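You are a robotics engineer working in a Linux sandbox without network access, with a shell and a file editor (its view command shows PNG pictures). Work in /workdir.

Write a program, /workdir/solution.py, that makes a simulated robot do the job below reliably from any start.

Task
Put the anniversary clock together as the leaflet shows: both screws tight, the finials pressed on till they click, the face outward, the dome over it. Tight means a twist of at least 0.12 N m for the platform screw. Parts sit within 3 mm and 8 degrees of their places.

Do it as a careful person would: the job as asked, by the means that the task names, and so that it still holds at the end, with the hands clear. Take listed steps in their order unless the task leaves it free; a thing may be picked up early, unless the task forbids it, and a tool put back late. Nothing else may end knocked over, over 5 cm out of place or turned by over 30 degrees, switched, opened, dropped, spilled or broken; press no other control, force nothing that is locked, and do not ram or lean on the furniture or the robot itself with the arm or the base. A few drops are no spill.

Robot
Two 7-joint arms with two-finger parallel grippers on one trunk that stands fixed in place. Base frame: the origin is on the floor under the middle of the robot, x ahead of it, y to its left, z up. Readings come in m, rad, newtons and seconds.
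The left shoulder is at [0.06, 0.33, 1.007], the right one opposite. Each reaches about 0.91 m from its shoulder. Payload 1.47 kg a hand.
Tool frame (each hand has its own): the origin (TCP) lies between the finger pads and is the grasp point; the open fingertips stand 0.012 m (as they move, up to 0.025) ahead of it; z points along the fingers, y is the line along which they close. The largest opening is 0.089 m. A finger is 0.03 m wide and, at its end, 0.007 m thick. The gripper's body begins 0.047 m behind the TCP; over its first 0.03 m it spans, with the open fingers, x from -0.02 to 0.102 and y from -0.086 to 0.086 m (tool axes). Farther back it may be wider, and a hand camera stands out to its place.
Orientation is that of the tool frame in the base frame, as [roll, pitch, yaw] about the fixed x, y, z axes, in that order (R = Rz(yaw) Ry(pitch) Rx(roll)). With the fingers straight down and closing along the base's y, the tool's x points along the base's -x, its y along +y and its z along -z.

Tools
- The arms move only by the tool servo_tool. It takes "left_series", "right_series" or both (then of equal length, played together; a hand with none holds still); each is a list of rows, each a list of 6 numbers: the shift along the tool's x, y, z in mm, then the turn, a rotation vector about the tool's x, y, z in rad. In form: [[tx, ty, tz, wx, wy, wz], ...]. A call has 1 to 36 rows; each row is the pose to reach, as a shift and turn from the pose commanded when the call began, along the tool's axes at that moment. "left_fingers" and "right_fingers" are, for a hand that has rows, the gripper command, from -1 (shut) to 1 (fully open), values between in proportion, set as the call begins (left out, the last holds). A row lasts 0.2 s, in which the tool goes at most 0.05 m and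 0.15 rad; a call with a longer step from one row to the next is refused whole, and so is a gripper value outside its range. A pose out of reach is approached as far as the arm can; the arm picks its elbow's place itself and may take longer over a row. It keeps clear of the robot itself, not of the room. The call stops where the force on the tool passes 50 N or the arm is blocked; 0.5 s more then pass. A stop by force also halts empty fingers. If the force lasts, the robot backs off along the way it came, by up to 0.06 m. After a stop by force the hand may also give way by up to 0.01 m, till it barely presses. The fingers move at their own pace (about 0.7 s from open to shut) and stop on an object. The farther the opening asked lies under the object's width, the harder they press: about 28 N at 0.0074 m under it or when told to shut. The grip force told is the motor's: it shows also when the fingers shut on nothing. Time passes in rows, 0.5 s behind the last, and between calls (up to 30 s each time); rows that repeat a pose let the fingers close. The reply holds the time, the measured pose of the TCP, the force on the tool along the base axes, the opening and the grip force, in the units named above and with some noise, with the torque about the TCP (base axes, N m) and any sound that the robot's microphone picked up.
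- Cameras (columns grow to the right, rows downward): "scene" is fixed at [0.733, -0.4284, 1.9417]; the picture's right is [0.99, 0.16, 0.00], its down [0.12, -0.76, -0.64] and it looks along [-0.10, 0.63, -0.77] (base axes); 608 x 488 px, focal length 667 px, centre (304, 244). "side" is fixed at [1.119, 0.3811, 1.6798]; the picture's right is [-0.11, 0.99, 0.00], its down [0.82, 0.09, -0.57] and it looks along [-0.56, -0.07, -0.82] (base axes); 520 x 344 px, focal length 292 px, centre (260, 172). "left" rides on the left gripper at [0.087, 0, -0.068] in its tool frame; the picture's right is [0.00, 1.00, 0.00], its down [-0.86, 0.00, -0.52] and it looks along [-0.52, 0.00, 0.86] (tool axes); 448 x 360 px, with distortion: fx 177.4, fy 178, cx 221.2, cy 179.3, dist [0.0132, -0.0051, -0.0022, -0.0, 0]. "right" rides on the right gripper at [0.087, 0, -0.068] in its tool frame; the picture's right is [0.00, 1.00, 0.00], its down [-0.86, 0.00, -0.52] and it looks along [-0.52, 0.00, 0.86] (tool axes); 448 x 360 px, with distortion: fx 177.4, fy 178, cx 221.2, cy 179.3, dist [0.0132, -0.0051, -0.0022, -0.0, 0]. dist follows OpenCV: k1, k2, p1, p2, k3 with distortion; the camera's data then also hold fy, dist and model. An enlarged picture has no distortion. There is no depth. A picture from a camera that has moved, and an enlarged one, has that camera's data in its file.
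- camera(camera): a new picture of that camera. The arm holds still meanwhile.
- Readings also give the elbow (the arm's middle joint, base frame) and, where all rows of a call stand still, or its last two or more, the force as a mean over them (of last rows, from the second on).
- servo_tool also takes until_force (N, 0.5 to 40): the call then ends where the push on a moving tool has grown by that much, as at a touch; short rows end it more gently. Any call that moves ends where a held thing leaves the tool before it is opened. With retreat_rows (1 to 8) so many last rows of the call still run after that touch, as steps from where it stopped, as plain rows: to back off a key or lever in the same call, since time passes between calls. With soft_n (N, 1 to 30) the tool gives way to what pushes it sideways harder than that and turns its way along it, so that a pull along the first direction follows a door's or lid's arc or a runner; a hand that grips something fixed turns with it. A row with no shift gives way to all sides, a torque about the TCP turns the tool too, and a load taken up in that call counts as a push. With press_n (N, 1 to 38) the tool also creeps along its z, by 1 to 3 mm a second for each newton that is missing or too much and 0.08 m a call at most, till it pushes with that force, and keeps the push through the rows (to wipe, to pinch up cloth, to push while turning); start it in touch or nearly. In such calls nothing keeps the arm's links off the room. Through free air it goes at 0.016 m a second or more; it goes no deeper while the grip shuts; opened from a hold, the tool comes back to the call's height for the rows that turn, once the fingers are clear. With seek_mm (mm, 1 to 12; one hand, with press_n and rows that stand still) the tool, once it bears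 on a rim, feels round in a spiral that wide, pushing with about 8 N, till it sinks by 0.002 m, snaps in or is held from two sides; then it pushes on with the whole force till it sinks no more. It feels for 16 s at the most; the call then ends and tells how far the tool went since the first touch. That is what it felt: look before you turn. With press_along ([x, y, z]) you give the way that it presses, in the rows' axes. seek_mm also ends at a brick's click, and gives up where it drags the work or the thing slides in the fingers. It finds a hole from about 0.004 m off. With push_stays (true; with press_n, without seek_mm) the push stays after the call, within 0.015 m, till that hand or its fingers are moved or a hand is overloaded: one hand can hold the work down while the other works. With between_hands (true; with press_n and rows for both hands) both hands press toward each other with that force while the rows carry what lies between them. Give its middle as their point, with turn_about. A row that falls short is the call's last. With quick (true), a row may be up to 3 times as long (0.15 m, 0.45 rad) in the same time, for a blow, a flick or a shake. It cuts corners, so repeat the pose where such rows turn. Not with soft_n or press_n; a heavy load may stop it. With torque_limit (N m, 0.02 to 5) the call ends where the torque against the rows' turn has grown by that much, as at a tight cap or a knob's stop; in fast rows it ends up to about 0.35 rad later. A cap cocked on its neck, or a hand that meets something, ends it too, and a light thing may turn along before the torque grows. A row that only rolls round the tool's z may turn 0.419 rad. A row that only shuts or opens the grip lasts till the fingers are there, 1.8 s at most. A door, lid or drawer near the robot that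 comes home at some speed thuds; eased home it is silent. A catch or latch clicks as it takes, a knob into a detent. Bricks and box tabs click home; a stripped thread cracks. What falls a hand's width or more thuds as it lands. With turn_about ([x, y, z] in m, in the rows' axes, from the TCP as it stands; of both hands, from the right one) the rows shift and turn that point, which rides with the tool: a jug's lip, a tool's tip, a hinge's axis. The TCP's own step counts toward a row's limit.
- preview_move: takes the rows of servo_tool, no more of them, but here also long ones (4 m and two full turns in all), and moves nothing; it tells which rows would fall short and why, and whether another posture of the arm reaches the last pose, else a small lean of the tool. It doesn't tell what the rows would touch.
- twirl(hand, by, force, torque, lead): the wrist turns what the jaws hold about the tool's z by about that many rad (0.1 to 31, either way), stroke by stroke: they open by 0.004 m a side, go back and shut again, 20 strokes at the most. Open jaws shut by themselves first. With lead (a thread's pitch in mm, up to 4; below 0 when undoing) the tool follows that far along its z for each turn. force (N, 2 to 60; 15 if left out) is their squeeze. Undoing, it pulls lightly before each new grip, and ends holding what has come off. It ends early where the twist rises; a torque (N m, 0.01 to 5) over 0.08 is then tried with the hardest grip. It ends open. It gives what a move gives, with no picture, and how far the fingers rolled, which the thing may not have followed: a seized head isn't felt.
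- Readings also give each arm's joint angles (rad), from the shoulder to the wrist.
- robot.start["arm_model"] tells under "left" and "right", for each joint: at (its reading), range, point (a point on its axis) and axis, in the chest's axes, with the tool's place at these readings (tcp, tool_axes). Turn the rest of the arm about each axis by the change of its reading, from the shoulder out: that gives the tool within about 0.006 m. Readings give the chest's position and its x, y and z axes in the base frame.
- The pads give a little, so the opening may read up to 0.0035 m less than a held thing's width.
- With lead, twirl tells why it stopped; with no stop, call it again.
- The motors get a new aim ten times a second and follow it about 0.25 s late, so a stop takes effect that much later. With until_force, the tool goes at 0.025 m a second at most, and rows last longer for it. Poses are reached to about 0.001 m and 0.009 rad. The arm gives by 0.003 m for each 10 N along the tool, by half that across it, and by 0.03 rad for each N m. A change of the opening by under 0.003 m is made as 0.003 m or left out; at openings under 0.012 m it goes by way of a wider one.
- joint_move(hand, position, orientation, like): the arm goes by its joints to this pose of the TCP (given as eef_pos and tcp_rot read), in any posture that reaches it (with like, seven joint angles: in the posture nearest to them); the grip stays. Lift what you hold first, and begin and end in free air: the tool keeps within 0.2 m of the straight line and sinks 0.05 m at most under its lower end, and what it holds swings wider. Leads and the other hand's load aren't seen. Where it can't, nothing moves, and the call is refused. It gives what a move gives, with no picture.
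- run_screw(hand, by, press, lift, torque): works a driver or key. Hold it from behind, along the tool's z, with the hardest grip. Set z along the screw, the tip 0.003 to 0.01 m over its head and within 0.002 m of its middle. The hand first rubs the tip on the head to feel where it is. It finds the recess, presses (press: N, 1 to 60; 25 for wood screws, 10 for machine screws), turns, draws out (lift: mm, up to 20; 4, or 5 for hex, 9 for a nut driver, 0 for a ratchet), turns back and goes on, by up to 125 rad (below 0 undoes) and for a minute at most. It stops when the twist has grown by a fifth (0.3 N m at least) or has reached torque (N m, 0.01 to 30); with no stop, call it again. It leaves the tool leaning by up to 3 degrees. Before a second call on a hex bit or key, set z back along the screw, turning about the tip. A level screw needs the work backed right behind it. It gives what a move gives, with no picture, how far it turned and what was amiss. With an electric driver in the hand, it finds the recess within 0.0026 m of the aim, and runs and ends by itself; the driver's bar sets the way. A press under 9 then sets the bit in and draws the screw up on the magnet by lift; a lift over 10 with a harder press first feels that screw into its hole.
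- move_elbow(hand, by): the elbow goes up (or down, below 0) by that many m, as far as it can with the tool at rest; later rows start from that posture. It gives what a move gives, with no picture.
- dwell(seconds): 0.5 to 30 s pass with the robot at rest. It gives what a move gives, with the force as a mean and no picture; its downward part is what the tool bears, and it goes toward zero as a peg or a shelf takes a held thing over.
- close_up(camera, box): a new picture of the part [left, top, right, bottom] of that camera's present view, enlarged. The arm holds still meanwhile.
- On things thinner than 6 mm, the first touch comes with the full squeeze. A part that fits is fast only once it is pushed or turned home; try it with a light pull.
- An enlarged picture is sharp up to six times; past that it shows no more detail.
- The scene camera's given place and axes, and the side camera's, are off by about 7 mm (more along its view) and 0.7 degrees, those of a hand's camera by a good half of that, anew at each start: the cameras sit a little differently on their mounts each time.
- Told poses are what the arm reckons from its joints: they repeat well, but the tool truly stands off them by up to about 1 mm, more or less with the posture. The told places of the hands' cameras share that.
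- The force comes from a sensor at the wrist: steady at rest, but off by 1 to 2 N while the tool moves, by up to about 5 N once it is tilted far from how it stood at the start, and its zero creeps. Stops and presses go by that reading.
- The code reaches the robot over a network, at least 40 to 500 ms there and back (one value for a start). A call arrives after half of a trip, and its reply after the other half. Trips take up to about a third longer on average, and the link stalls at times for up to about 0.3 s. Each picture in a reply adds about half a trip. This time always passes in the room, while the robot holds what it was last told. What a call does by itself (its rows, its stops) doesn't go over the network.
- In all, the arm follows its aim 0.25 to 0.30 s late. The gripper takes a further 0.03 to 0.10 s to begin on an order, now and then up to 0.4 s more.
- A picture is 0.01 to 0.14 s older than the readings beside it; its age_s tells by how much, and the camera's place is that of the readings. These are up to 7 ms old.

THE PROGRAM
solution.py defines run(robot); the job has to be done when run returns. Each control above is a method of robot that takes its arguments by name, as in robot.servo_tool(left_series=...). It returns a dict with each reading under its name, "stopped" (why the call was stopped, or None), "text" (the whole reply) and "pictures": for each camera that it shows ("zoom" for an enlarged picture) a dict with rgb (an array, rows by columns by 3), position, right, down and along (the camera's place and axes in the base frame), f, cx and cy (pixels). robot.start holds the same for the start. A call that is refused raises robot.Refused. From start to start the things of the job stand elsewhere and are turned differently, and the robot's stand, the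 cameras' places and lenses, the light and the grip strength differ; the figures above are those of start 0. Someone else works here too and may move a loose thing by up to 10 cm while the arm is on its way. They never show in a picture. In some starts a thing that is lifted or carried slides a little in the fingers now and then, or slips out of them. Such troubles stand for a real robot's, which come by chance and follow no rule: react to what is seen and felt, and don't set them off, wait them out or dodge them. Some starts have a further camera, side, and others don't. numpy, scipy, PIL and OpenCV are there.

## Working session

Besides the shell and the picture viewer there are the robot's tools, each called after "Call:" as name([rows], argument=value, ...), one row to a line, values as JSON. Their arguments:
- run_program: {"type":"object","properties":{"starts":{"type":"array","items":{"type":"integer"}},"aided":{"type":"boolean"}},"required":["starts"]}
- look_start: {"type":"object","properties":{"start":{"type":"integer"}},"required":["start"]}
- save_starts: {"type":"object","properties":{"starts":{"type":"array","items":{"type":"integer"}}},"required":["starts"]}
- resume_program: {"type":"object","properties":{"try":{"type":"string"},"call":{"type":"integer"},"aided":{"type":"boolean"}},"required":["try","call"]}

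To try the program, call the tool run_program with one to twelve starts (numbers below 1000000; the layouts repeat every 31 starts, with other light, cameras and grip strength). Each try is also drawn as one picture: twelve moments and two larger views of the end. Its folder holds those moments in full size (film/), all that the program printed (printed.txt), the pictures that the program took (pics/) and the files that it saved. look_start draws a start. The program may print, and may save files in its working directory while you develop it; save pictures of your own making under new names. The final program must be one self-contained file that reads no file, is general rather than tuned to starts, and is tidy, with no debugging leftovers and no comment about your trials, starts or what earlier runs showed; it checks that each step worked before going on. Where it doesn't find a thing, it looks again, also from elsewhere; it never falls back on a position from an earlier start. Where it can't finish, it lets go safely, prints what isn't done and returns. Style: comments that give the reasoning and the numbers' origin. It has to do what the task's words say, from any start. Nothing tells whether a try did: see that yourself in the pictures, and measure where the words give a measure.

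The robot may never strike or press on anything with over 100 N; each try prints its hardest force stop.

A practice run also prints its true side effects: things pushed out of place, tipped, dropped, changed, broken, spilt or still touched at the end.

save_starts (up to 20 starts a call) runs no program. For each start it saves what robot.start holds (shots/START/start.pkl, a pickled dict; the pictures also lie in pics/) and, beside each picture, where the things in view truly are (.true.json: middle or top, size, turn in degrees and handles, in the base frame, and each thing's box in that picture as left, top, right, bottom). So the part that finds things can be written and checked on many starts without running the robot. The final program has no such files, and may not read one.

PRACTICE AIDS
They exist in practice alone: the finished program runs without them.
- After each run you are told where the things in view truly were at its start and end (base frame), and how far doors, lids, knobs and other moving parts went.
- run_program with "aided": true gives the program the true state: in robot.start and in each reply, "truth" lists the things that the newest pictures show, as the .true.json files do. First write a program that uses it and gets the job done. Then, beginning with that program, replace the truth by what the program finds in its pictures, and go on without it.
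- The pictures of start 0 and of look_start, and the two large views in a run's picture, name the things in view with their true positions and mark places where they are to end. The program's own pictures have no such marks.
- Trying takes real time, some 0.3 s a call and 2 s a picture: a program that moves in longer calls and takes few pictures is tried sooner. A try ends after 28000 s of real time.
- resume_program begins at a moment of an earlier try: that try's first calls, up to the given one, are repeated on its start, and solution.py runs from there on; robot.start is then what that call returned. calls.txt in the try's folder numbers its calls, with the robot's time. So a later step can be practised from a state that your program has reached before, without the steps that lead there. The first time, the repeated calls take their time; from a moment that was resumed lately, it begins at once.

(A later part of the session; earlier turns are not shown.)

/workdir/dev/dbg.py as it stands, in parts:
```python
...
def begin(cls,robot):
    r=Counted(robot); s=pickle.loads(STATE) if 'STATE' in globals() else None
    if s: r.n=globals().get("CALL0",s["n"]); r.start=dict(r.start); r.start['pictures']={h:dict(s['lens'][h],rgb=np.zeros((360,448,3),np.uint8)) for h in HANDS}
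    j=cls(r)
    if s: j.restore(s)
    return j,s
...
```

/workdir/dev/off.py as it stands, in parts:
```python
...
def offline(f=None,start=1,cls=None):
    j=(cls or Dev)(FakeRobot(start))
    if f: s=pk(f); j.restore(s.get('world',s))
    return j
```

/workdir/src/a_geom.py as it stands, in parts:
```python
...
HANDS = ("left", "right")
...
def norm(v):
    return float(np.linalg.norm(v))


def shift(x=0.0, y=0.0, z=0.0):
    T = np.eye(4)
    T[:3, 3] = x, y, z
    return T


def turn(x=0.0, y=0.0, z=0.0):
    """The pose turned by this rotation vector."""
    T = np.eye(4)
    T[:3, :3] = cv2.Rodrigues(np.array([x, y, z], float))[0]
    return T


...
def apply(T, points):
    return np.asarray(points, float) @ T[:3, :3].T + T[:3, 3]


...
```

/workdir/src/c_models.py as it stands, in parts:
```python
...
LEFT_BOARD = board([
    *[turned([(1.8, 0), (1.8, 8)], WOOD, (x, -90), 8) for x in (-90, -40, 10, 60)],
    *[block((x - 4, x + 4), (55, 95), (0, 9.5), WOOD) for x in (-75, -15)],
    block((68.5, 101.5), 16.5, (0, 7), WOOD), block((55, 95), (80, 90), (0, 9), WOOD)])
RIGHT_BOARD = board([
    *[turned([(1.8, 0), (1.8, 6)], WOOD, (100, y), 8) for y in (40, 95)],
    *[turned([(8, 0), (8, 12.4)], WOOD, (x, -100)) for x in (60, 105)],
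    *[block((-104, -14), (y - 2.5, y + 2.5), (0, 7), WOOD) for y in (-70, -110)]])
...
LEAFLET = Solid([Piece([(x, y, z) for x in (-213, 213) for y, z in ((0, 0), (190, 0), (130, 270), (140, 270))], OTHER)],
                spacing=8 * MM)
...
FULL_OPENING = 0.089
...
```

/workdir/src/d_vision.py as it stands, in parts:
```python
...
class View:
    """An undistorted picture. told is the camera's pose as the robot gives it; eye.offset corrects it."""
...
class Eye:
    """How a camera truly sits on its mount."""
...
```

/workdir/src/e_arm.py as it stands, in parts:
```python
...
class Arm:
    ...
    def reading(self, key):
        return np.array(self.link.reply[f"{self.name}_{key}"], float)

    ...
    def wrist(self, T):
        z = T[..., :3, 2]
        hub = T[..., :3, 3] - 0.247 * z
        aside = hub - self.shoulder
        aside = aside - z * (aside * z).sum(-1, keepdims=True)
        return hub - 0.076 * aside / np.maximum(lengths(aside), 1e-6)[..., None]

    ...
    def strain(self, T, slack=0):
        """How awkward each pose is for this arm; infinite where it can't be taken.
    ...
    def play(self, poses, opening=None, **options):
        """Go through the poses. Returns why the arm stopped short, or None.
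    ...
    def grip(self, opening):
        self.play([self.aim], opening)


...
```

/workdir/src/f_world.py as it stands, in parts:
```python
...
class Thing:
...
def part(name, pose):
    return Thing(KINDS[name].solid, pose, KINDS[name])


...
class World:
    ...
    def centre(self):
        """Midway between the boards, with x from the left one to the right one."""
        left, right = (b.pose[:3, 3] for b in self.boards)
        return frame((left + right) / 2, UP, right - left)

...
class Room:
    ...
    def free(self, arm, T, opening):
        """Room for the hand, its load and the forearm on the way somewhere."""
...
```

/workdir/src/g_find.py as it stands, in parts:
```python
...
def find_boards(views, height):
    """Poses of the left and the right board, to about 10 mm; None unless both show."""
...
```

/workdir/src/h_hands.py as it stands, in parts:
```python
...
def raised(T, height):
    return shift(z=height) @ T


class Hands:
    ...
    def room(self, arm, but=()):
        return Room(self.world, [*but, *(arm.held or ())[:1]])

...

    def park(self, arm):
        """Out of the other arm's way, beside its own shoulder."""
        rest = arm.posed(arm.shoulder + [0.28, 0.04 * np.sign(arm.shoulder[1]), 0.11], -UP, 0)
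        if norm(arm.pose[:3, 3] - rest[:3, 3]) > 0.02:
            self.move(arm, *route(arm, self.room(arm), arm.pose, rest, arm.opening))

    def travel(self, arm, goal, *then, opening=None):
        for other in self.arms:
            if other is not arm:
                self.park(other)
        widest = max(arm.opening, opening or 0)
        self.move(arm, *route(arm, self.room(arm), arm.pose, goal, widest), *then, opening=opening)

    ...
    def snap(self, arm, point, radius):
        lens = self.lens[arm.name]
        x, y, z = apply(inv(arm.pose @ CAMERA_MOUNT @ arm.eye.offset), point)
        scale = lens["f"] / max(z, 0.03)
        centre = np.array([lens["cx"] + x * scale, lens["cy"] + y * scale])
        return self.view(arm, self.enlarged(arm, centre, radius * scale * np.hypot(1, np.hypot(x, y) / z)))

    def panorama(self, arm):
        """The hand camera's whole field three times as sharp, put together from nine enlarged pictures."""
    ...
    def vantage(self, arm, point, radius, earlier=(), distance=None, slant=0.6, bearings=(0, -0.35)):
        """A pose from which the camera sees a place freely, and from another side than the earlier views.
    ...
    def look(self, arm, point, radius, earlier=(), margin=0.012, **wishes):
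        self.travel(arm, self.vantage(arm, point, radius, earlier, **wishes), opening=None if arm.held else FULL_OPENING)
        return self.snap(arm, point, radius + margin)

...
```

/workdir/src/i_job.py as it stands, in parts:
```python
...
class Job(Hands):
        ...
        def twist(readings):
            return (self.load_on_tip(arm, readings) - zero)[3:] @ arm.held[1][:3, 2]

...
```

```bash
cd /workdir && for f in build dbg p1 e1 e2 off tools mont; do echo "#### $f"; cat dev/$f.py; done; cat /tmp/t.py
```

```text
#### build
import glob,sys,pickle,base64
src=''.join(open(f).read() for f in sorted(glob.glob('/workdir/src/*.py'))).rstrip()+'\n'
for f in sys.argv[1:]:
    if f.endswith('.pkl'): src+='\nimport pickle,base64\nSTATE=base64.b64decode(%r)\n'%base64.b64encode(open(f,'rb').read())
    elif '=' in f: src+='\n'+f+'\n'
    else: src+='\n\n'+open(f).read()
compile(src,'solution.py','exec'); open('/workdir/solution.py','w').write(src); print(len(src.splitlines()),'lines')
#### dbg
import pickle, time, traceback
np.set_printoptions(suppress=True, linewidth=200, precision=2)
def overlay(view,items,others=()):
    im=view.rgb[:,:,::-1].copy()
    for solid,T in items:
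        pl,n,wi,wo=outline(view,solid,T,others,4)
        for p,w in zip(view.project(apply(T,pl)),wi):
            cv2.circle(im,(int(round(p[0]*16)),int(round(p[1]*16))),8,(255,0,255) if w==BRASS else (0,0,255),-1,cv2.LINE_AA,4)
    return im
class Counted:
    def __init__(s,r): s.r=r; s.n=globals().get('CALL0',0); s.start=r.start; s.Refused=r.Refused; s.truth=r.start.get('truth')
    def __getattr__(s,k):
        f=getattr(s.r,k)
        def g(**a):
            s.n+=1; out=f(**a)
            if out.get('truth'): s.truth=out['truth']
            if k not in('close_up','servo_tool','camera','dwell'): print('   #%d'%s.n,k,a,'->',{q:v for q,v in out.items() if not q.startswith(('left','right','chest','text','pictures','truth'))})
            elif out.get('heard') or (out.get('stopped') and 'until_force' not in a): print('   #%d'%s.n,k,'heard',out.get('heard'),'stopped',out.get('stopped'))
            return out
        return g
class Noting:
    def note(self,tag,*a):
        if len(a)>=3 and isinstance(a[0],Thing):
            th,T,views=a[:3]; nm=th.kind.name if th.kind else 'board'
            others=self.world.near(th.middle,th.solid.radius+.06,[th]+[x.held[0] for x in self.arms if x.held])
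            for k,v in enumerate(views):
                f='n%04d_%s_%s%d'%(self.robot.n,tag.replace(' ',''),nm,k)
                cv2.imwrite(f+'.jpg',overlay(v,[(th.solid,T)],others))
                if globals().get('KEEP'): pickle.dump(dict(rgb=v.rgb,f=v.f,c=v.centre,told=v.told,off=v.eye.offset,T=T,T0=th.pose,name=nm,w=[x.opening for x in self.arms if x.eye is v.eye],world=self.state()),open(f+'.pkl','wb'))
            a=(nm,(apply(T,th.solid.middle)*1000).round(1),'tilt %.1f'%np.degrees(angle(T[:3,2],UP)))+a[3:]
        print('#%d t=%.0f'%(self.robot.n,self.link.reply['t']),tag,*[round(x,4) if isinstance(x,float) else x for x in a])
    def state(self):
        P=self.world.parts
        return dict(n=self.robot.n,table=self.world.table,boards=[b.pose for b in self.world.boards],scenery=[b.pose for b in self.world.scenery],parts=[(p.kind.name,p.pose,P.index(p.host) if p.host else None) for p in P],
          seats=[P.index(s.thing) if s.thing else None for s in self.seats],fitted={k:P.index(v) for k,v in self.fitted.items()},eyes=[(a.eye.offset,0) for a in self.arms],
          lens={h:{k:self.lens[h][k] for k in('f','cx','cy')} for h in HANDS})
    def save(self,name): pickle.dump(self.state(),open('s%04d_%s.pkl'%(self.robot.n,name),'wb'))
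    def restore(self,s):
        W=self.world=World(s['table']); W.boards=[Thing(b,T) for b,T in zip((LEFT_BOARD,RIGHT_BOARD),s['boards'])]; W.scenery=[Thing(LEAFLET,T) for T in s['scenery']]
        P=W.parts=[part(n,T) for n,T,h in s['parts']]
        for p,(n,T,h) in zip(P,s['parts']): p.host=None if h is None else P[h]
        for q,i in zip(self.seats,s['seats']): q.thing=None if i is None else P[i]
        self.fitted={k:P[i] for k,i in s['fitted'].items()}
        for a,(o,g) in zip(self.arms,s['eyes']): a.eye.offset=o
def begin(cls,robot):
    r=Counted(robot); s=pickle.loads(STATE) if 'STATE' in globals() else None
    if s: r.n=globals().get("CALL0",s["n"]); r.start=dict(r.start); r.start['pictures']={h:dict(s['lens'][h],rgb=np.zeros((360,448,3),np.uint8)) for h in HANDS}
    j=cls(r)
    if s: j.restore(s)
    return j,s
NAMES={'clock base':'base','pendulum':'pendulum','pendulum weight':'weight','pillar':'pillar','platform':'platform','clock movement':'movement','clock face':'face','clear dome':'dome','platform screw':'screw','finial':'finial'}
#### p1
class Dev(Noting,Job):
    def truths(j):
        tr=[]
        for c in ('scene','side','left','right'):
            try: t=j.robot.camera(camera=c)['truth']
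            except j.robot.Refused: continue
            t=t['things'] if isinstance(t,dict) else t
            tr+=[x for x in t if not any(x['name']==y['name'] and norm(np.array(x['centre'])-y['centre'])<.003 for y in tr)]
        return tr
    def relocate(j,th):
        ps=[p for p in j.world.parts if p.kind is th.kind and p is not th]
        new=[t for t in j.truths() if NAMES.get(t['name'])==th.kind.name and all(norm((p.middle-t['centre'])[:2])>.006 for p in ps)]
        print('relocate',th.kind.name,[(t['centre'],t['tilt']) for t in new]); t=min(new,key=lambda t:norm(th.middle-t['centre'])); c=np.array(t['centre'])
        th.pose=shift(*(c-th.middle))@th.pose
        arm=min(j.arms,key=lambda a:norm(a.shoulder-c)); views=[]
        for _ in range(2): views.append(j.look(arm,c,th.solid.radius,views))
        best=0,None
        for a in (np.arange(12)*np.pi/6 if t['tilt'] else [0]):
            for b in ([0] if th.kind.round else np.radians(t['yaw']+np.array([0,90,180,270]))):
                T=shift(*c)@turn(*(level(a)*np.radians(t['tilt'])))@turn(z=b)@shift(*-th.solid.middle)
                T,sh=j.refit(th,views,pose=T)
                if sh>best[0]: best=sh,T
        th.pose=best[1]; j.note('relocated',th,th.pose,views,best[0])
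def from_truth(j):
    W=j.world=World(.74); R=turn(z=-np.pi/2)
    W.boards=[Thing(LEFT_BOARD,shift(.6792,.3896,.748)@R),Thing(RIGHT_BOARD,shift(.6798,-.2198,.748)@R)]
def run(robot):
    j,s=begin(Dev,robot); seats(j,SEATS)
def seats(j,ks):
    for k in ks:
        seat=j.seats[k]
        th=next((p for p in j.world.parts if p.kind is seat.kind and not p.host),None)
        for n in range(6):
            if seat.thing: break
            j.save('seat%d'%k)
            try: j.bring(th,seat)
            except Trouble as e:
                print('TROUBLE',e)
                if 'left the tool' not in str(e) and 'where it was' not in str(e): raise
                for a in j.arms:
                    if a.held: a.held=None; a.go(raised(a.aim,.05),opening=a.opening+.02)
                j.relocate(th)
    j.save('end')
#### e1
def run(robot):
    j,s=begin(Dev,robot); arm=j.arms[1]
    arm.go(raised(arm.pose,.05),opening=.089)
    scr=[p for p in j.world.parts if p.kind.name=='screw'][0]; seat=j.seats[8]
    j.world.shift_with_load(j.fitted['base'],shift(-.001,-.0015)@j.fitted['base'].pose)
    scr.pose=j.goal(seat); scr.host=j.fitted['base']; seat.thing=scr
    d=part('screwdriver',frame([.589,-.2074,.7552],[0,1,.12],UP)); j.world.parts.append(d)
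    seats(j,[10,11,12,13,14])
#### e2
class Dev(Noting,Job): pass
def dump(v,name,**k): pickle.dump(dict(rgb=v.rgb,f=v.f,c=v.centre,told=v.told,off=v.eye.offset,**k),open(name+'.pkl','wb'))
def run(robot):
    j,_=begin(Dev,robot); t0=time.time()
    poses=find_boards([View(p,Eye()) for c,p in robot.start['pictures'].items() if c not in HANDS],.748)
    W=j.world=World(.74); W.unseen=.29; W.boards=[Thing(b,T) for b,T in zip((LEFT_BOARD,RIGHT_BOARD),poses)]
    n=0; T=[]
    for along in (-.28,0,.28):
        p=apply(W.centre,[along,.02,0]); arm=min(j.arms,key=lambda a:norm(a.shoulder-p)); vs=[]
        for k in range(2):
            j.travel(arm,j.vantage(arm,p,.02,vs,distance=.42,slant=.4,bearings=(-.25,)),opening=FULL_OPENING)
            vs.append(j.panorama(arm)); dump(vs[-1],'pan%d'%n,arm=arm.name,w=arm.opening,boards=poses,truth=j.robot.truth); n+=1
            print(arm.name,vs[-1].pose[:3,3],vs[-1].pose[:3,2],round(time.time()-t0))
#### off
exec(open('/workdir/dev/tools.py').read()); load(); exec(open('/workdir/dev/dbg.py').read().replace('def overlay','def overlay2').replace('overlay(v','overlay2(v'))
class Dev(Noting,Job): pass
class FakeRobot:
    """goes wherever it is told; no contacts"""
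    Refused=RuntimeError
    def __init__(s,start=1): s.start=pk('/workdir/shots/%d/start.pkl'%start); s.n=0; s.r={k:v for k,v in s.start.items() if k!='pictures'}; s.r['stopped']=None; s.rows=0
    def pose(s,h):
        T=shift(*s.r[h+'_eef_pos']); T[:3,:3]=Rotation.from_euler('xyz',s.r[h+'_tcp_rot']).as_matrix(); return T
    def servo_tool(s,**a):
        s.n+=1; s.r=dict(s.r)
        for h in HANDS:
            if h+'_series' in a:
                rows=np.array(a[h+'_series']); assert 1<=len(rows)<=36; s.rows+=len(rows); P=[np.eye(4)]+[from_row(r*[MM,MM,MM,1,1,1]) for r in rows]
                for A,B in zip(P,P[1:]): d=to_row(inv(A)@B); assert norm(d[:3])<.05 and norm(d[3:])<.15,d
                T=s.pose(h)@P[-1]; s.r[h+'_eef_pos']=T[:3,3]; s.r[h+'_tcp_rot']=Rotation.from_matrix(T[:3,:3]).as_euler('xyz')
                if h+'_fingers' in a: s.r[h+'_gripper_width']=.0445*(1+a[h+'_fingers'])
        return s.r
def offline(f=None,start=1,cls=None):
    j=(cls or Dev)(FakeRobot(start))
    if f: s=pk(f); j.restore(s.get('world',s))
    return j
#### tools
import glob,pickle,sys,os,time
def load(names=None):
    for f in sorted(glob.glob('/workdir/src/*.py')):
        if names is None or os.path.basename(f)[0] in names: exec(compile(open(f).read(),f,'exec'),globals())
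def overlay(view,items,sc=1,others=()):
    im=cv2.resize(view.rgb[:,:,::-1].copy(),None,fx=sc,fy=sc,interpolation=cv2.INTER_CUBIC)
    for solid,T in items:
        pl,n,wi,wo=outline(view,solid,T,others,3)
        for p,w in zip(view.project(apply(T,pl)),wi):
            cv2.circle(im,(int(round(((p[0]+.5)*sc-.5)*16)),int(round(((p[1]+.5)*sc-.5)*16))),8,[(255,0,255),(0,0,255),(0,255,0),(0,255,255),(0,0,255),(255,255,255)][w%6],-1,cv2.LINE_AA,4)
    return im
def montage(ims,n,f='/tmp/a.png',sc=1):
    h=max(i.shape[0] for i in ims); w=max(i.shape[1] for i in ims)
    ims=[np.pad(i,((0,h-i.shape[0]),(0,w-i.shape[1]),(0,0))) for i in ims]
    while len(ims)%n: ims.append(np.zeros_like(ims[0]))
    m=np.vstack([np.hstack(ims[i:i+n]) for i in range(0,len(ims),n)])
    cv2.imwrite(f,m if sc==1 else cv2.resize(m,None,fx=sc,fy=sc,interpolation=cv2.INTER_AREA))
def pk(f): return pickle.load(open(f,'rb'))
def joint(models,params,groups,eyes,free,iters=6,reach0=12,fixed_eyes=False,verbose=True):
    """groups: list of [modelname, T, views, doubt, others]; fits poses, eye offsets and the free geometry params together."""
    guess=[g[1] for g in groups]; p0=dict(params)
    for it in range(iters):
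        reach=int(max(3,reach0*0.6**it)); ng=len(groups); N=6*ng+6*len(eyes)+len(free)
        H=np.zeros((N,N)); gv=np.zeros(N); res=[]
        base={n:models[n](params) for n in {g[0] for g in groups}}
        pert={n:[models[n]({**params,k:params[k]+0.1}) for k in free] for n in base}
        for gi,(name,T,views,doubt,others) in enumerate(groups):
            s=slice(6*gi,6*gi+6); H[s,s]+=np.diag(1/doubt**2); gv[s]-=to_row(inv(guess[gi])@T)/doubt**2
            for v in views:
                b=outline(v,base[name],T,others,4)
                if len(b[0])<4: continue
                off,w,J,Jc=edge_equations(v,T,b,reach)
                A=np.zeros((len(off),N)); A[:,s]=J
                if not fixed_eyes: e=eyes.index(v.eye); A[:,6*ng+6*e:6*ng+6*e+6]=Jc
                C=inv(v.pose)@T
                own=np.argmin([np.abs(p.distance(b[0]))+(p.stuff!=b[2])*1. for p in base[name].pieces],0)
                sup=lambda S:np.array([(v.pixels(apply(C,p.points))@b[1].T).max(0) for p in S.pieces])[own,np.arange(len(own))]
                s0=sup(base[name])
                for k in range(len(free)): A[:,N-len(free)+k]=(sup(pert[name][k])-s0)/0.1
                res.append(off[w>.3]); w=w/(1+(off/(0.3*reach))**2)/(0.5*reach)
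                H+=A.T@(A*w[:,None]); gv+=A.T@(w*off)
        for e,eye in enumerate(eyes):
            s=slice(6*ng+6*e,6*ng+6*e+6); d=np.array([.004]*3+[.007]*3); H[s,s]+=np.diag(1/d**2)
            if not fixed_eyes: gv[s]-=to_row(eye.offset)/d**2
        for k,n in enumerate(free): i=N-len(free)+k; H[i,i]+=1; gv[i]-=params[n]-p0[n]
        x=np.linalg.solve(H,gv); sd=np.sqrt(np.diag(np.linalg.inv(H)))
        for gi,g in enumerate(groups): g[1]=g[1]@from_row(x[6*gi:6*gi+6])
        for e,eye in enumerate(eyes): eye.offset=eye.offset@from_row(x[6*ng+6*e:6*ng+6*e+6])
        for k,n in enumerate(free): params[n]+=x[N-len(free)+k]
        r=np.concatenate(res)
    if verbose:
        print('median |res| px %.2f'%np.median(np.abs(r)),'n',len(r))
        if not fixed_eyes:
            for e,eye in enumerate(eyes): print(' eye',(to_row(eye.offset)*1000).round(2),'sd',(sd[6*ng+6*e:6*ng+6*e+6]*1000).round(2))
        print(' ',', '.join('%s=%.2f(%.2f)'%(n,params[n],sd[N-len(free)+k]) for k,n in enumerate(free)))
def hough(views,T,rs,zs,arc=1.3):
    A=np.zeros((len(zs),len(rs)))
    for v in views:
        g=cv2.GaussianBlur(np.log(v.rgb.astype(np.float32)+20),(0,0),.8); m=np.sqrt((cv2.Sobel(g,-1,1,0)**2+cv2.Sobel(g,-1,0,1)**2).sum(2)); m=np.minimum(m,.8)
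        a=azimuth(apply(inv(T),v.pose[:3,3]))+np.linspace(-arc,arc,40)
        R,Z,Aa=np.meshgrid(rs,zs,a); P=np.stack([R*np.cos(Aa),R*np.sin(Aa),Z],-1)*MM
        uv=v.project(apply(T,P)).astype(np.float32).reshape(len(zs),-1,2)
        A+=cv2.remap(m,uv,None,cv2.INTER_LINEAR).reshape(R.shape).mean(2)
    A=(A-A.min())/(A.max()-A.min()); im=cv2.applyColorMap((A[::-1]*255).astype(np.uint8),cv2.COLORMAP_INFERNO)
    pk_=np.argwhere((A==ndimage.maximum_filter(A,7))&(A>.45)); print([(round(float(rs[j]),1),round(float(zs[i]),1),round(float(A[i,j]),2)) for i,j in pk_])
    return im
def loadview(f,eye=None):
    d=pk(f); e=eye or Eye(); 
    if eye is None: e.offset=d['off']
    T=d['told']; return View(dict(rgb=d['rgb'],f=d['f'],cx=d['c'][0],cy=d['c'][1],position=T[:3,3],along=T[:3,2],right=T[:3,0]),e)
def facing(v,T,xs,ys,ppm=8):
    """rectify on the plane through T's z axis that faces the camera; columns = z (mm), rows = across"""
    F=frame(T[:3,3],T[:3,2],np.cross(T[:3,2],v.pose[:3,3]-T[:3,3]))
    Z,X=np.meshgrid(np.arange(xs[0],xs[1],1/ppm),np.arange(ys[0],ys[1],1/ppm))
    uv=v.project(apply(F,np.stack([X,0*X,Z],-1)*MM)).astype(np.float32); im=cv2.remap(v.rgb[:,:,::-1].copy(),uv,None,cv2.INTER_CUBIC)
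    for z in range(int(np.ceil(xs[0]/10))*10,xs[1],10):
        for x in range(int(np.ceil(ys[0]/5))*5,ys[1],5): cv2.circle(im,(int((z-xs[0])*ppm),int((x-ys[0])*ppm)),1,(0,0,255),-1)
        cv2.putText(im,str(z),(int((z-xs[0])*ppm),12),0,.4,(0,0,255))
    return im
import json
def truth(s):
    out=[]
    for f in sorted(glob.glob('/workdir/shots/%d/pics/*.true.json'%s)):
        t=json.load(open(f)); t=t['things'] if isinstance(t,dict) else t
        out+=[x for x in t if not any(x['name']==y['name'] and x['centre']==y['centre'] for y in out)]
    return out
#### mont
import sys,cv2,numpy as np,glob
# usage: mont.py ncol scale files...
n=int(sys.argv[1]); sc=float(sys.argv[2]); fs=sys.argv[3:]
ims=[cv2.imread(f) for f in fs]; h,w=ims[0].shape[:2]; h=int(h*sc); w=int(w*sc)
out=[]
for f,i in zip(fs,ims):
    s=min(w/i.shape[1],h/i.shape[0]); j=cv2.resize(i,None,fx=s,fy=s,interpolation=cv2.INTER_AREA if s<1 else cv2.INTER_CUBIC)[:h,:w]
    c=np.zeros((h,w,3),np.uint8); c[:j.shape[0],:j.shape[1]]=j
    cv2.putText(c,f.split('/')[-1][:-4],(3,12),0,0.42,(255,0,255),1); out.append(c)
while len(out)%n: out.append(np.zeros((h,w,3),np.uint8))
cv2.imwrite('/tmp/a.png',np.vstack([np.hstack(out[i:i+n]) for i in range(0,len(out),n)]))
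exec(open('/workdir/dev/off.py').read())
import warnings; warnings.simplefilter('ignore')
for s in range(20):
    j=offline(start=s); t0=time.time()
    poses=find_boards([View(p,Eye()) for c,p in j.robot.start['pictures'].items() if c not in HANDS],.748)
    W=j.world=World(.74); W.unseen=.29; W.boards=[Thing(b,T) for b,T in zip((LEFT_BOARD,RIGHT_BOARD),poses)]
    out=[]
    for along in (-.28,0,.28):
        p=apply(W.centre,[along,.02,0]); arm=min(j.arms,key=lambda a:norm(a.shoulder-p)); vs=[]
        for k in range(2):
            try: j.travel(arm,j.vantage(arm,p,.02,vs,distance=.42,slant=.4,bearings=(-.25,)),opening=FULL_OPENING)
            except Trouble as e: out.append(str(e))
            v=type('V',(),{})(); v.pose=arm.pose@CAMERA_MOUNT; vs.append(v); out.append((apply(inv(W.centre),v.pose[:3,3])*100).round().astype(int).tolist())
    print(s,out,j.robot.rows,round(time.time()-t0,1))
```

```bash
cd /workdir && cat > /tmp/t2.py <<'E'
exec(open('/workdir/dev/off.py').read())
import warnings; warnings.simplefilter('ignore')
for s in range(20):
    j=offline(start=s)
    poses=find_boards([View(p,Eye()) for c,p in j.robot.start['pictures'].items() if c not in HANDS],.748)
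    W=j.world=World(.74); W.unseen=.29; W.boards=[Thing(b,T) for b,T in zip((LEFT_BOARD,RIGHT_BOARD),poses)]
    out=[]
    for a in j.arms:
        T=a.pose; w=a.wrist(T)-a.shoulder
        out.append('%s %s tw %.2f j7 %.2f span %.2f out %.2f strain %.1f free %.3f'%(a.name[0],T[:3,3].round(2),a.twist(T),j.robot.start[a.name+'_joint angles'][6],norm(w),norm(w[:2]),a.strain(T,1),j.room(a).free(a,T,.089)))
    print(s,*out,sep=' | ')
E
python /tmp/t2.py
```

```text
0 | l [0.07 0.73 1.09] tw -1.59 j7 1.60 span 0.46 out 0.32 strain 0.1 free -0.036 | r [0.39 0.03 1.07] tw -2.31 j7 -2.31 span 0.51 out 0.41 strain 0.2 free 0.024
1 | l [0.41 0.22 1.09] tw 2.83 j7 -2.73 span 0.44 out 0.29 strain 0.8 free 0.049 | r [ 0.44 -0.15  1.05] tw -2.69 j7 -2.45 span 0.45 out 0.35 strain 0.6 free 0.012
2 | l [0.54 0.32 1.01] tw 3.11 j7 -2.61 span 0.47 out 0.40 strain inf free -0.039 | r [ 0.43 -0.17  1.07] tw -2.73 j7 -2.44 span 0.45 out 0.33 strain 0.7 free 0.026
3 | l [0.54 0.31 1.01] tw 3.10 j7 -2.58 span 0.48 out 0.41 strain inf free -0.037 | r [ 0.37 -0.12  1.08] tw -2.55 j7 -2.42 span 0.44 out 0.30 strain 0.5 free 0.039
4 | l [0.41 0.27 1.09] tw 2.96 j7 -2.67 span 0.44 out 0.28 strain inf free 0.052 | r [ 0.44 -0.14  1.01] tw -2.67 j7 -2.61 span 0.43 out 0.35 strain 0.6 free -0.037
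5 | l [0.42 0.2  1.04] tw 2.80 j7 -2.71 span 0.41 out 0.30 strain 0.7 free -0.002 | r [ 0.44 -0.15  1.02] tw -2.69 j7 -2.47 span 0.43 out 0.35 strain 0.6 free -0.023
6 | l [0.43 0.17 1.04] tw 2.74 j7 -2.68 span 0.43 out 0.33 strain 0.7 free -0.003 | r [ 0.44 -0.14  1.  ] tw -2.68 j7 -2.56 span 0.42 out 0.35 strain 0.6 free -0.047
7 | l [0.48 0.23 1.  ] tw 2.91 j7 -2.53 span 0.43 out 0.36 strain 0.8 free -0.046 | r [ 0.38 -0.57  1.09] tw 2.50 j7 2.48 span 0.46 out 0.32 strain 0.4 free -0.142
8 | l [0.44 0.15 1.01] tw 2.69 j7 -2.65 span 0.42 out 0.34 strain 0.6 free -0.036 | r [ 0.38 -0.11  1.08] tw -2.54 j7 -2.48 span 0.45 out 0.31 strain 0.4 free 0.043
9 | l [0.43 0.18 1.04] tw 2.75 j7 -2.68 span 0.43 out 0.32 strain 0.7 free 0.001 | r [ 0.44 -0.22  1.  ] tw -2.87 j7 -2.38 span 0.40 out 0.32 strain 0.8 free -0.046
10 | l [0.56 0.32 1.02] tw 3.12 j7 -2.53 span 0.50 out 0.43 strain inf free -0.033 | r [ 0.45 -0.12  0.98] tw -2.64 j7 -2.63 span 0.43 out 0.37 strain 0.5 free -0.057
11 | l [0.43 0.18 1.07] tw 2.75 j7 -2.69 span 0.45 out 0.32 strain 0.7 free 0.032 | r [ 0.44 -0.14  1.  ] tw -2.69 j7 -2.48 span 0.42 out 0.35 strain 0.6 free -0.047
12 | l [0.42 0.19 1.06] tw 2.78 j7 -2.70 span 0.43 out 0.31 strain 0.7 free 0.021 | r [ 0.45 -0.13  1.05] tw -2.66 j7 -2.62 span 0.46 out 0.36 strain 0.6 free 0.012
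13 | l [0.07 0.73 1.09] tw -1.59 j7 1.61 span 0.47 out 0.32 strain 0.1 free -0.015 | r [0.38 0.07 1.08] tw -2.25 j7 -2.24 span 0.55 out 0.44 strain 0.2 free 0.038
14 | l [0.33 0.63 1.06] tw -2.31 j7 2.28 span 0.44 out 0.32 strain 0.2 free -0.050 | r [ 0.6  -0.22  0.99] tw -2.95 j7 -2.75 span 0.53 out 0.47 strain 0.9 free -0.062
15 | l [0.41 0.22 1.06] tw 2.83 j7 -2.73 span 0.42 out 0.29 strain 0.8 free 0.017 | r [ 0.37 -0.14  1.09] tw -2.59 j7 -2.43 span 0.43 out 0.28 strain 0.5 free 0.043
16 | l [0.43 0.17 1.02] tw 2.73 j7 -2.67 span 0.42 out 0.33 strain 0.6 free -0.023 | r [ 0.44 -0.15  1.04] tw -2.70 j7 -2.47 span 0.44 out 0.34 strain 0.6 free -0.006
17 | l [0.42 0.21 1.09] tw 2.80 j7 -2.38 span 0.44 out 0.30 strain 0.7 free 0.044 | r [ 0.45 -0.11  1.  ] tw -2.62 j7 -2.62 span 0.44 out 0.37 strain 0.5 free -0.041
18 | l [0.07 0.73 1.05] tw -1.59 j7 1.59 span 0.43 out 0.32 strain 0.1 free -0.002 | r [0.52 0.02 1.02] tw -2.49 j7 -2.42 span 0.57 out 0.51 strain 0.4 free -0.019
19 | l [0.55 0.32 1.03] tw 3.11 j7 -2.59 span 0.49 out 0.41 strain inf free -0.019 | r [ 0.42 -0.2   1.07] tw -2.79 j7 -2.43 span 0.44 out 0.31 strain 0.7 free 0.026
```

View /workdir/start0/pics/000_scene.png

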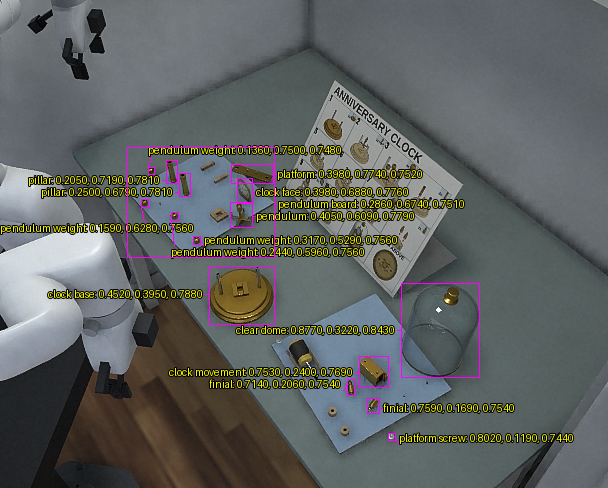

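```bash
cd /workdir && python - <<'E'
import re
p='src/h_hands.py'; s=open(p).read()
s=s.replace('''    def park(self, arm):
''','''    def unwind(self, arm):
        """A hand may start low, and turned farther than the plans allow: straight up, then a little way back."""
        wound = arm.reading("joint angles")[6] * -np.sign(arm.shoulder[1])
        rise = max(arm.shoulder[2] + 0.09 - arm.aim[2, 3], 0)
        up = [raised(arm.aim, rise * k / 4) for k in range(1, 5)]
        arm.play(up + [up[-1] @ turn(z=-np.sign(wound) * a) for a in np.arange(0.1, 0.8, 0.1)], FULL_OPENING)

    def park(self, arm):
''')
open(p,'w').write(s)
E
cat > dev/e2.py <<'E'
class Dev(Noting,Job): pass
def dump(v,name,**k): pickle.dump(dict(rgb=v.rgb,f=v.f,c=v.centre,told=v.told,off=v.eye.offset,**k),open(name+'.pkl','wb'))
def run(robot):
    j,_=begin(Dev,robot); t0=time.time(); tr=list(robot.start['truth']['things'] if isinstance(robot.start['truth'],dict) else robot.start['truth'])
    poses=find_boards([View(p,Eye()) for c,p in robot.start['pictures'].items() if c not in HANDS],.748)
    W=j.world=World(.74); W.unseen=.29; W.boards=[Thing(b,T) for b,T in zip((LEFT_BOARD,RIGHT_BOARD),poses)]
    for a in j.arms: j.unwind(a)
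    n=0; used=[]
    def more():
        t=j.robot.truth; t=t['things'] if isinstance(t,dict) else t
        tr.extend(x for x in t if not any(x['name']==y['name'] and norm(np.array(x['centre'])-y['centre'])<.003 for y in tr))
    for along in (-.28,0,.28):
        p=apply(W.centre,[along,.02,0]); arm=min(j.arms,key=lambda a:norm(a.shoulder-p)); vs=[]
        if arm not in used: used.append(arm)
        for k in range(2):
            j.travel(arm,j.vantage(arm,p,.02,vs,distance=.42,slant=.4,bearings=(-.25,)),opening=FULL_OPENING)
            vs.append(j.panorama(arm)); dump(vs[-1],'pan%d'%n,arm=arm.name,w=arm.opening,boards=poses); n+=1
            j.robot.camera(camera=arm.name); more()
    g=lambda nm:next((np.array(t['centre']) for t in tr if nm in t['name']),None)
    pickle.dump(tr,open('truth.pkl','wb'))
    b=g('clock base'); d=g('dome')
    if b is None or d is None: print('no base/dome'); return
    W.parts=[part('base',shift(b[0],b[1],.74)),part('dome',shift(d[0],d[1],.745))]
    W.scenery=[Thing(LEAFLET,W.centre@shift(x,.17,-.008)) for x in (-.2,.2)]; W.unseen=.09
    for arm in used[::-1]:
        vs=[]
        for k in range(3):
            try: vs.append(j.look(arm,np.r_[b[:2],.775],.075,vs))
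            except Trouble as e: print(e); break
            dump(vs[-1],'base_%s%d'%(arm.name,k),arm=arm.name,w=arm.opening)
            w=(.06,.03,.012)[k]; arm.grip(w)
            dump(j.snap(arm,apply(arm.pose,[0,0,.008]),w/2+.022),'fing_%s%d'%(arm.name,k),arm=arm.name,w=arm.opening)
    print('t',round(time.time()-t0))
E
python dev/build.py dev/dbg.py dev/e2.py; sed -i 's/^    out=\[\]$/    out=[]; [j.unwind(a) for a in j.arms]/' /tmp/t.py; python /tmp/t.py | cut -c1-200
```

```text
1731 lines
0 [[-29, 14, 40], [-6, -16, 44], [-8, 13, 40], [15, -16, 47], [21, 11, 40], [33, -26, 44]] 147 0.7
1 [[-17, 8, 40], [-49, -8, 47], [-10, 6, 40], [18, -20, 44], [42, -13, 48], [16, 5, 40]] 158 0.7
2 [[-17, 8, 40], [-49, -7, 47], [-10, 6, 40], [18, -20, 44], [42, -13, 48], [8, -10, 47]] 164 0.7
3 [[-17, 8, 40], [-49, -8, 47], [-10, 6, 40], [18, -20, 44], [42, -13, 48], [16, 5, 40]] 156 0.7
4 [[-18, 10, 40], [-45, -14, 47], [-10, 10, 40], [18, -12, 47], [25, -18, 48], [34, 6, 41]] 147 0.7
5 [[-17, 8, 40], [-49, -7, 47], [-10, 6, 40], [18, -20, 44], [42, -13, 48], [16, 5, 40]] 158 0.6
6 [[-17, 8, 40], [-49, -7, 47], [-10, 6, 40], [18, -20, 44], [42, -13, 48], [8, -10, 47]] 165 0.7
7 [[-17, 8, 40], [-49, -7, 47], [-10, 6, 40], [18, -20, 44], [16, 5, 40], [52, -8, 46]] 157 0.6
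8 [[-17, 8, 40], [-49, -8, 47], [-10, 6, 40], [18, -20, 44], [42, -12, 48], [16, 5, 40]] 156 0.7
9 [[-17, 8, 40], [-49, -7, 47], [-10, 6, 40], [18, -20, 44], [42, -13, 48], [16, 5, 40]] 155 0.6
10 [[-17, 3, 40], [-49, -7, 47], [-10, 6, 40], [18, -20, 44], [42, -13, 48], [16, 5, 40]] 155 0.6
11 [[-17, 8, 40], [-49, -7, 47], [-10, 6, 40], [18, -20, 44], [42, -13, 48], [9, -10, 47]] 165 0.7
12 [[-17, 8, 40], [-49, -7, 47], [-10, 6, 40], [17, -20, 44], [16, 5, 40], [52, -8, 46]] 161 0.7
13 [[-30, 14, 40], [-5, -15, 44], [-8, 12, 40], [15, -15, 47], [21, 11, 40], [34, -26, 44]] 147 0.6
14 [[-17, 8, 40], [-49, -8, 47], [-10, 6, 40], [18, -20, 44], [42, -12, 48], [16, 5, 40]] 157 0.7
15 [[-16, 7, 40], [-50, -6, 47], [-10, 7, 40], [17, -21, 44], [41, -14, 48], [9, -11, 47]] 157 0.7
16 [[-17, 8, 40], [-49, -7, 47], [-10, 6, 40], [18, -20, 44], [42, -13, 48], [16, 5, 40]] 157 0.7
17 [[-17, 8, 40], [-49, -8, 47], [-10, 6, 40], [18, -20, 44], [16, 5, 40], [46, -10, 48]] 161 0.7
18 [[-30, 14, 40], [-1, -9, 44], [5, 13, 40], [-27, -7, 44], [21, 11, 40], [33, -21, 47]] 150 0.6
19 [[-17, 8, 40], [-49, -7, 47], [-10, 6, 40], [18, -20, 44], [16, 5, 40], [46, -10, 48]] 158 0.6
```

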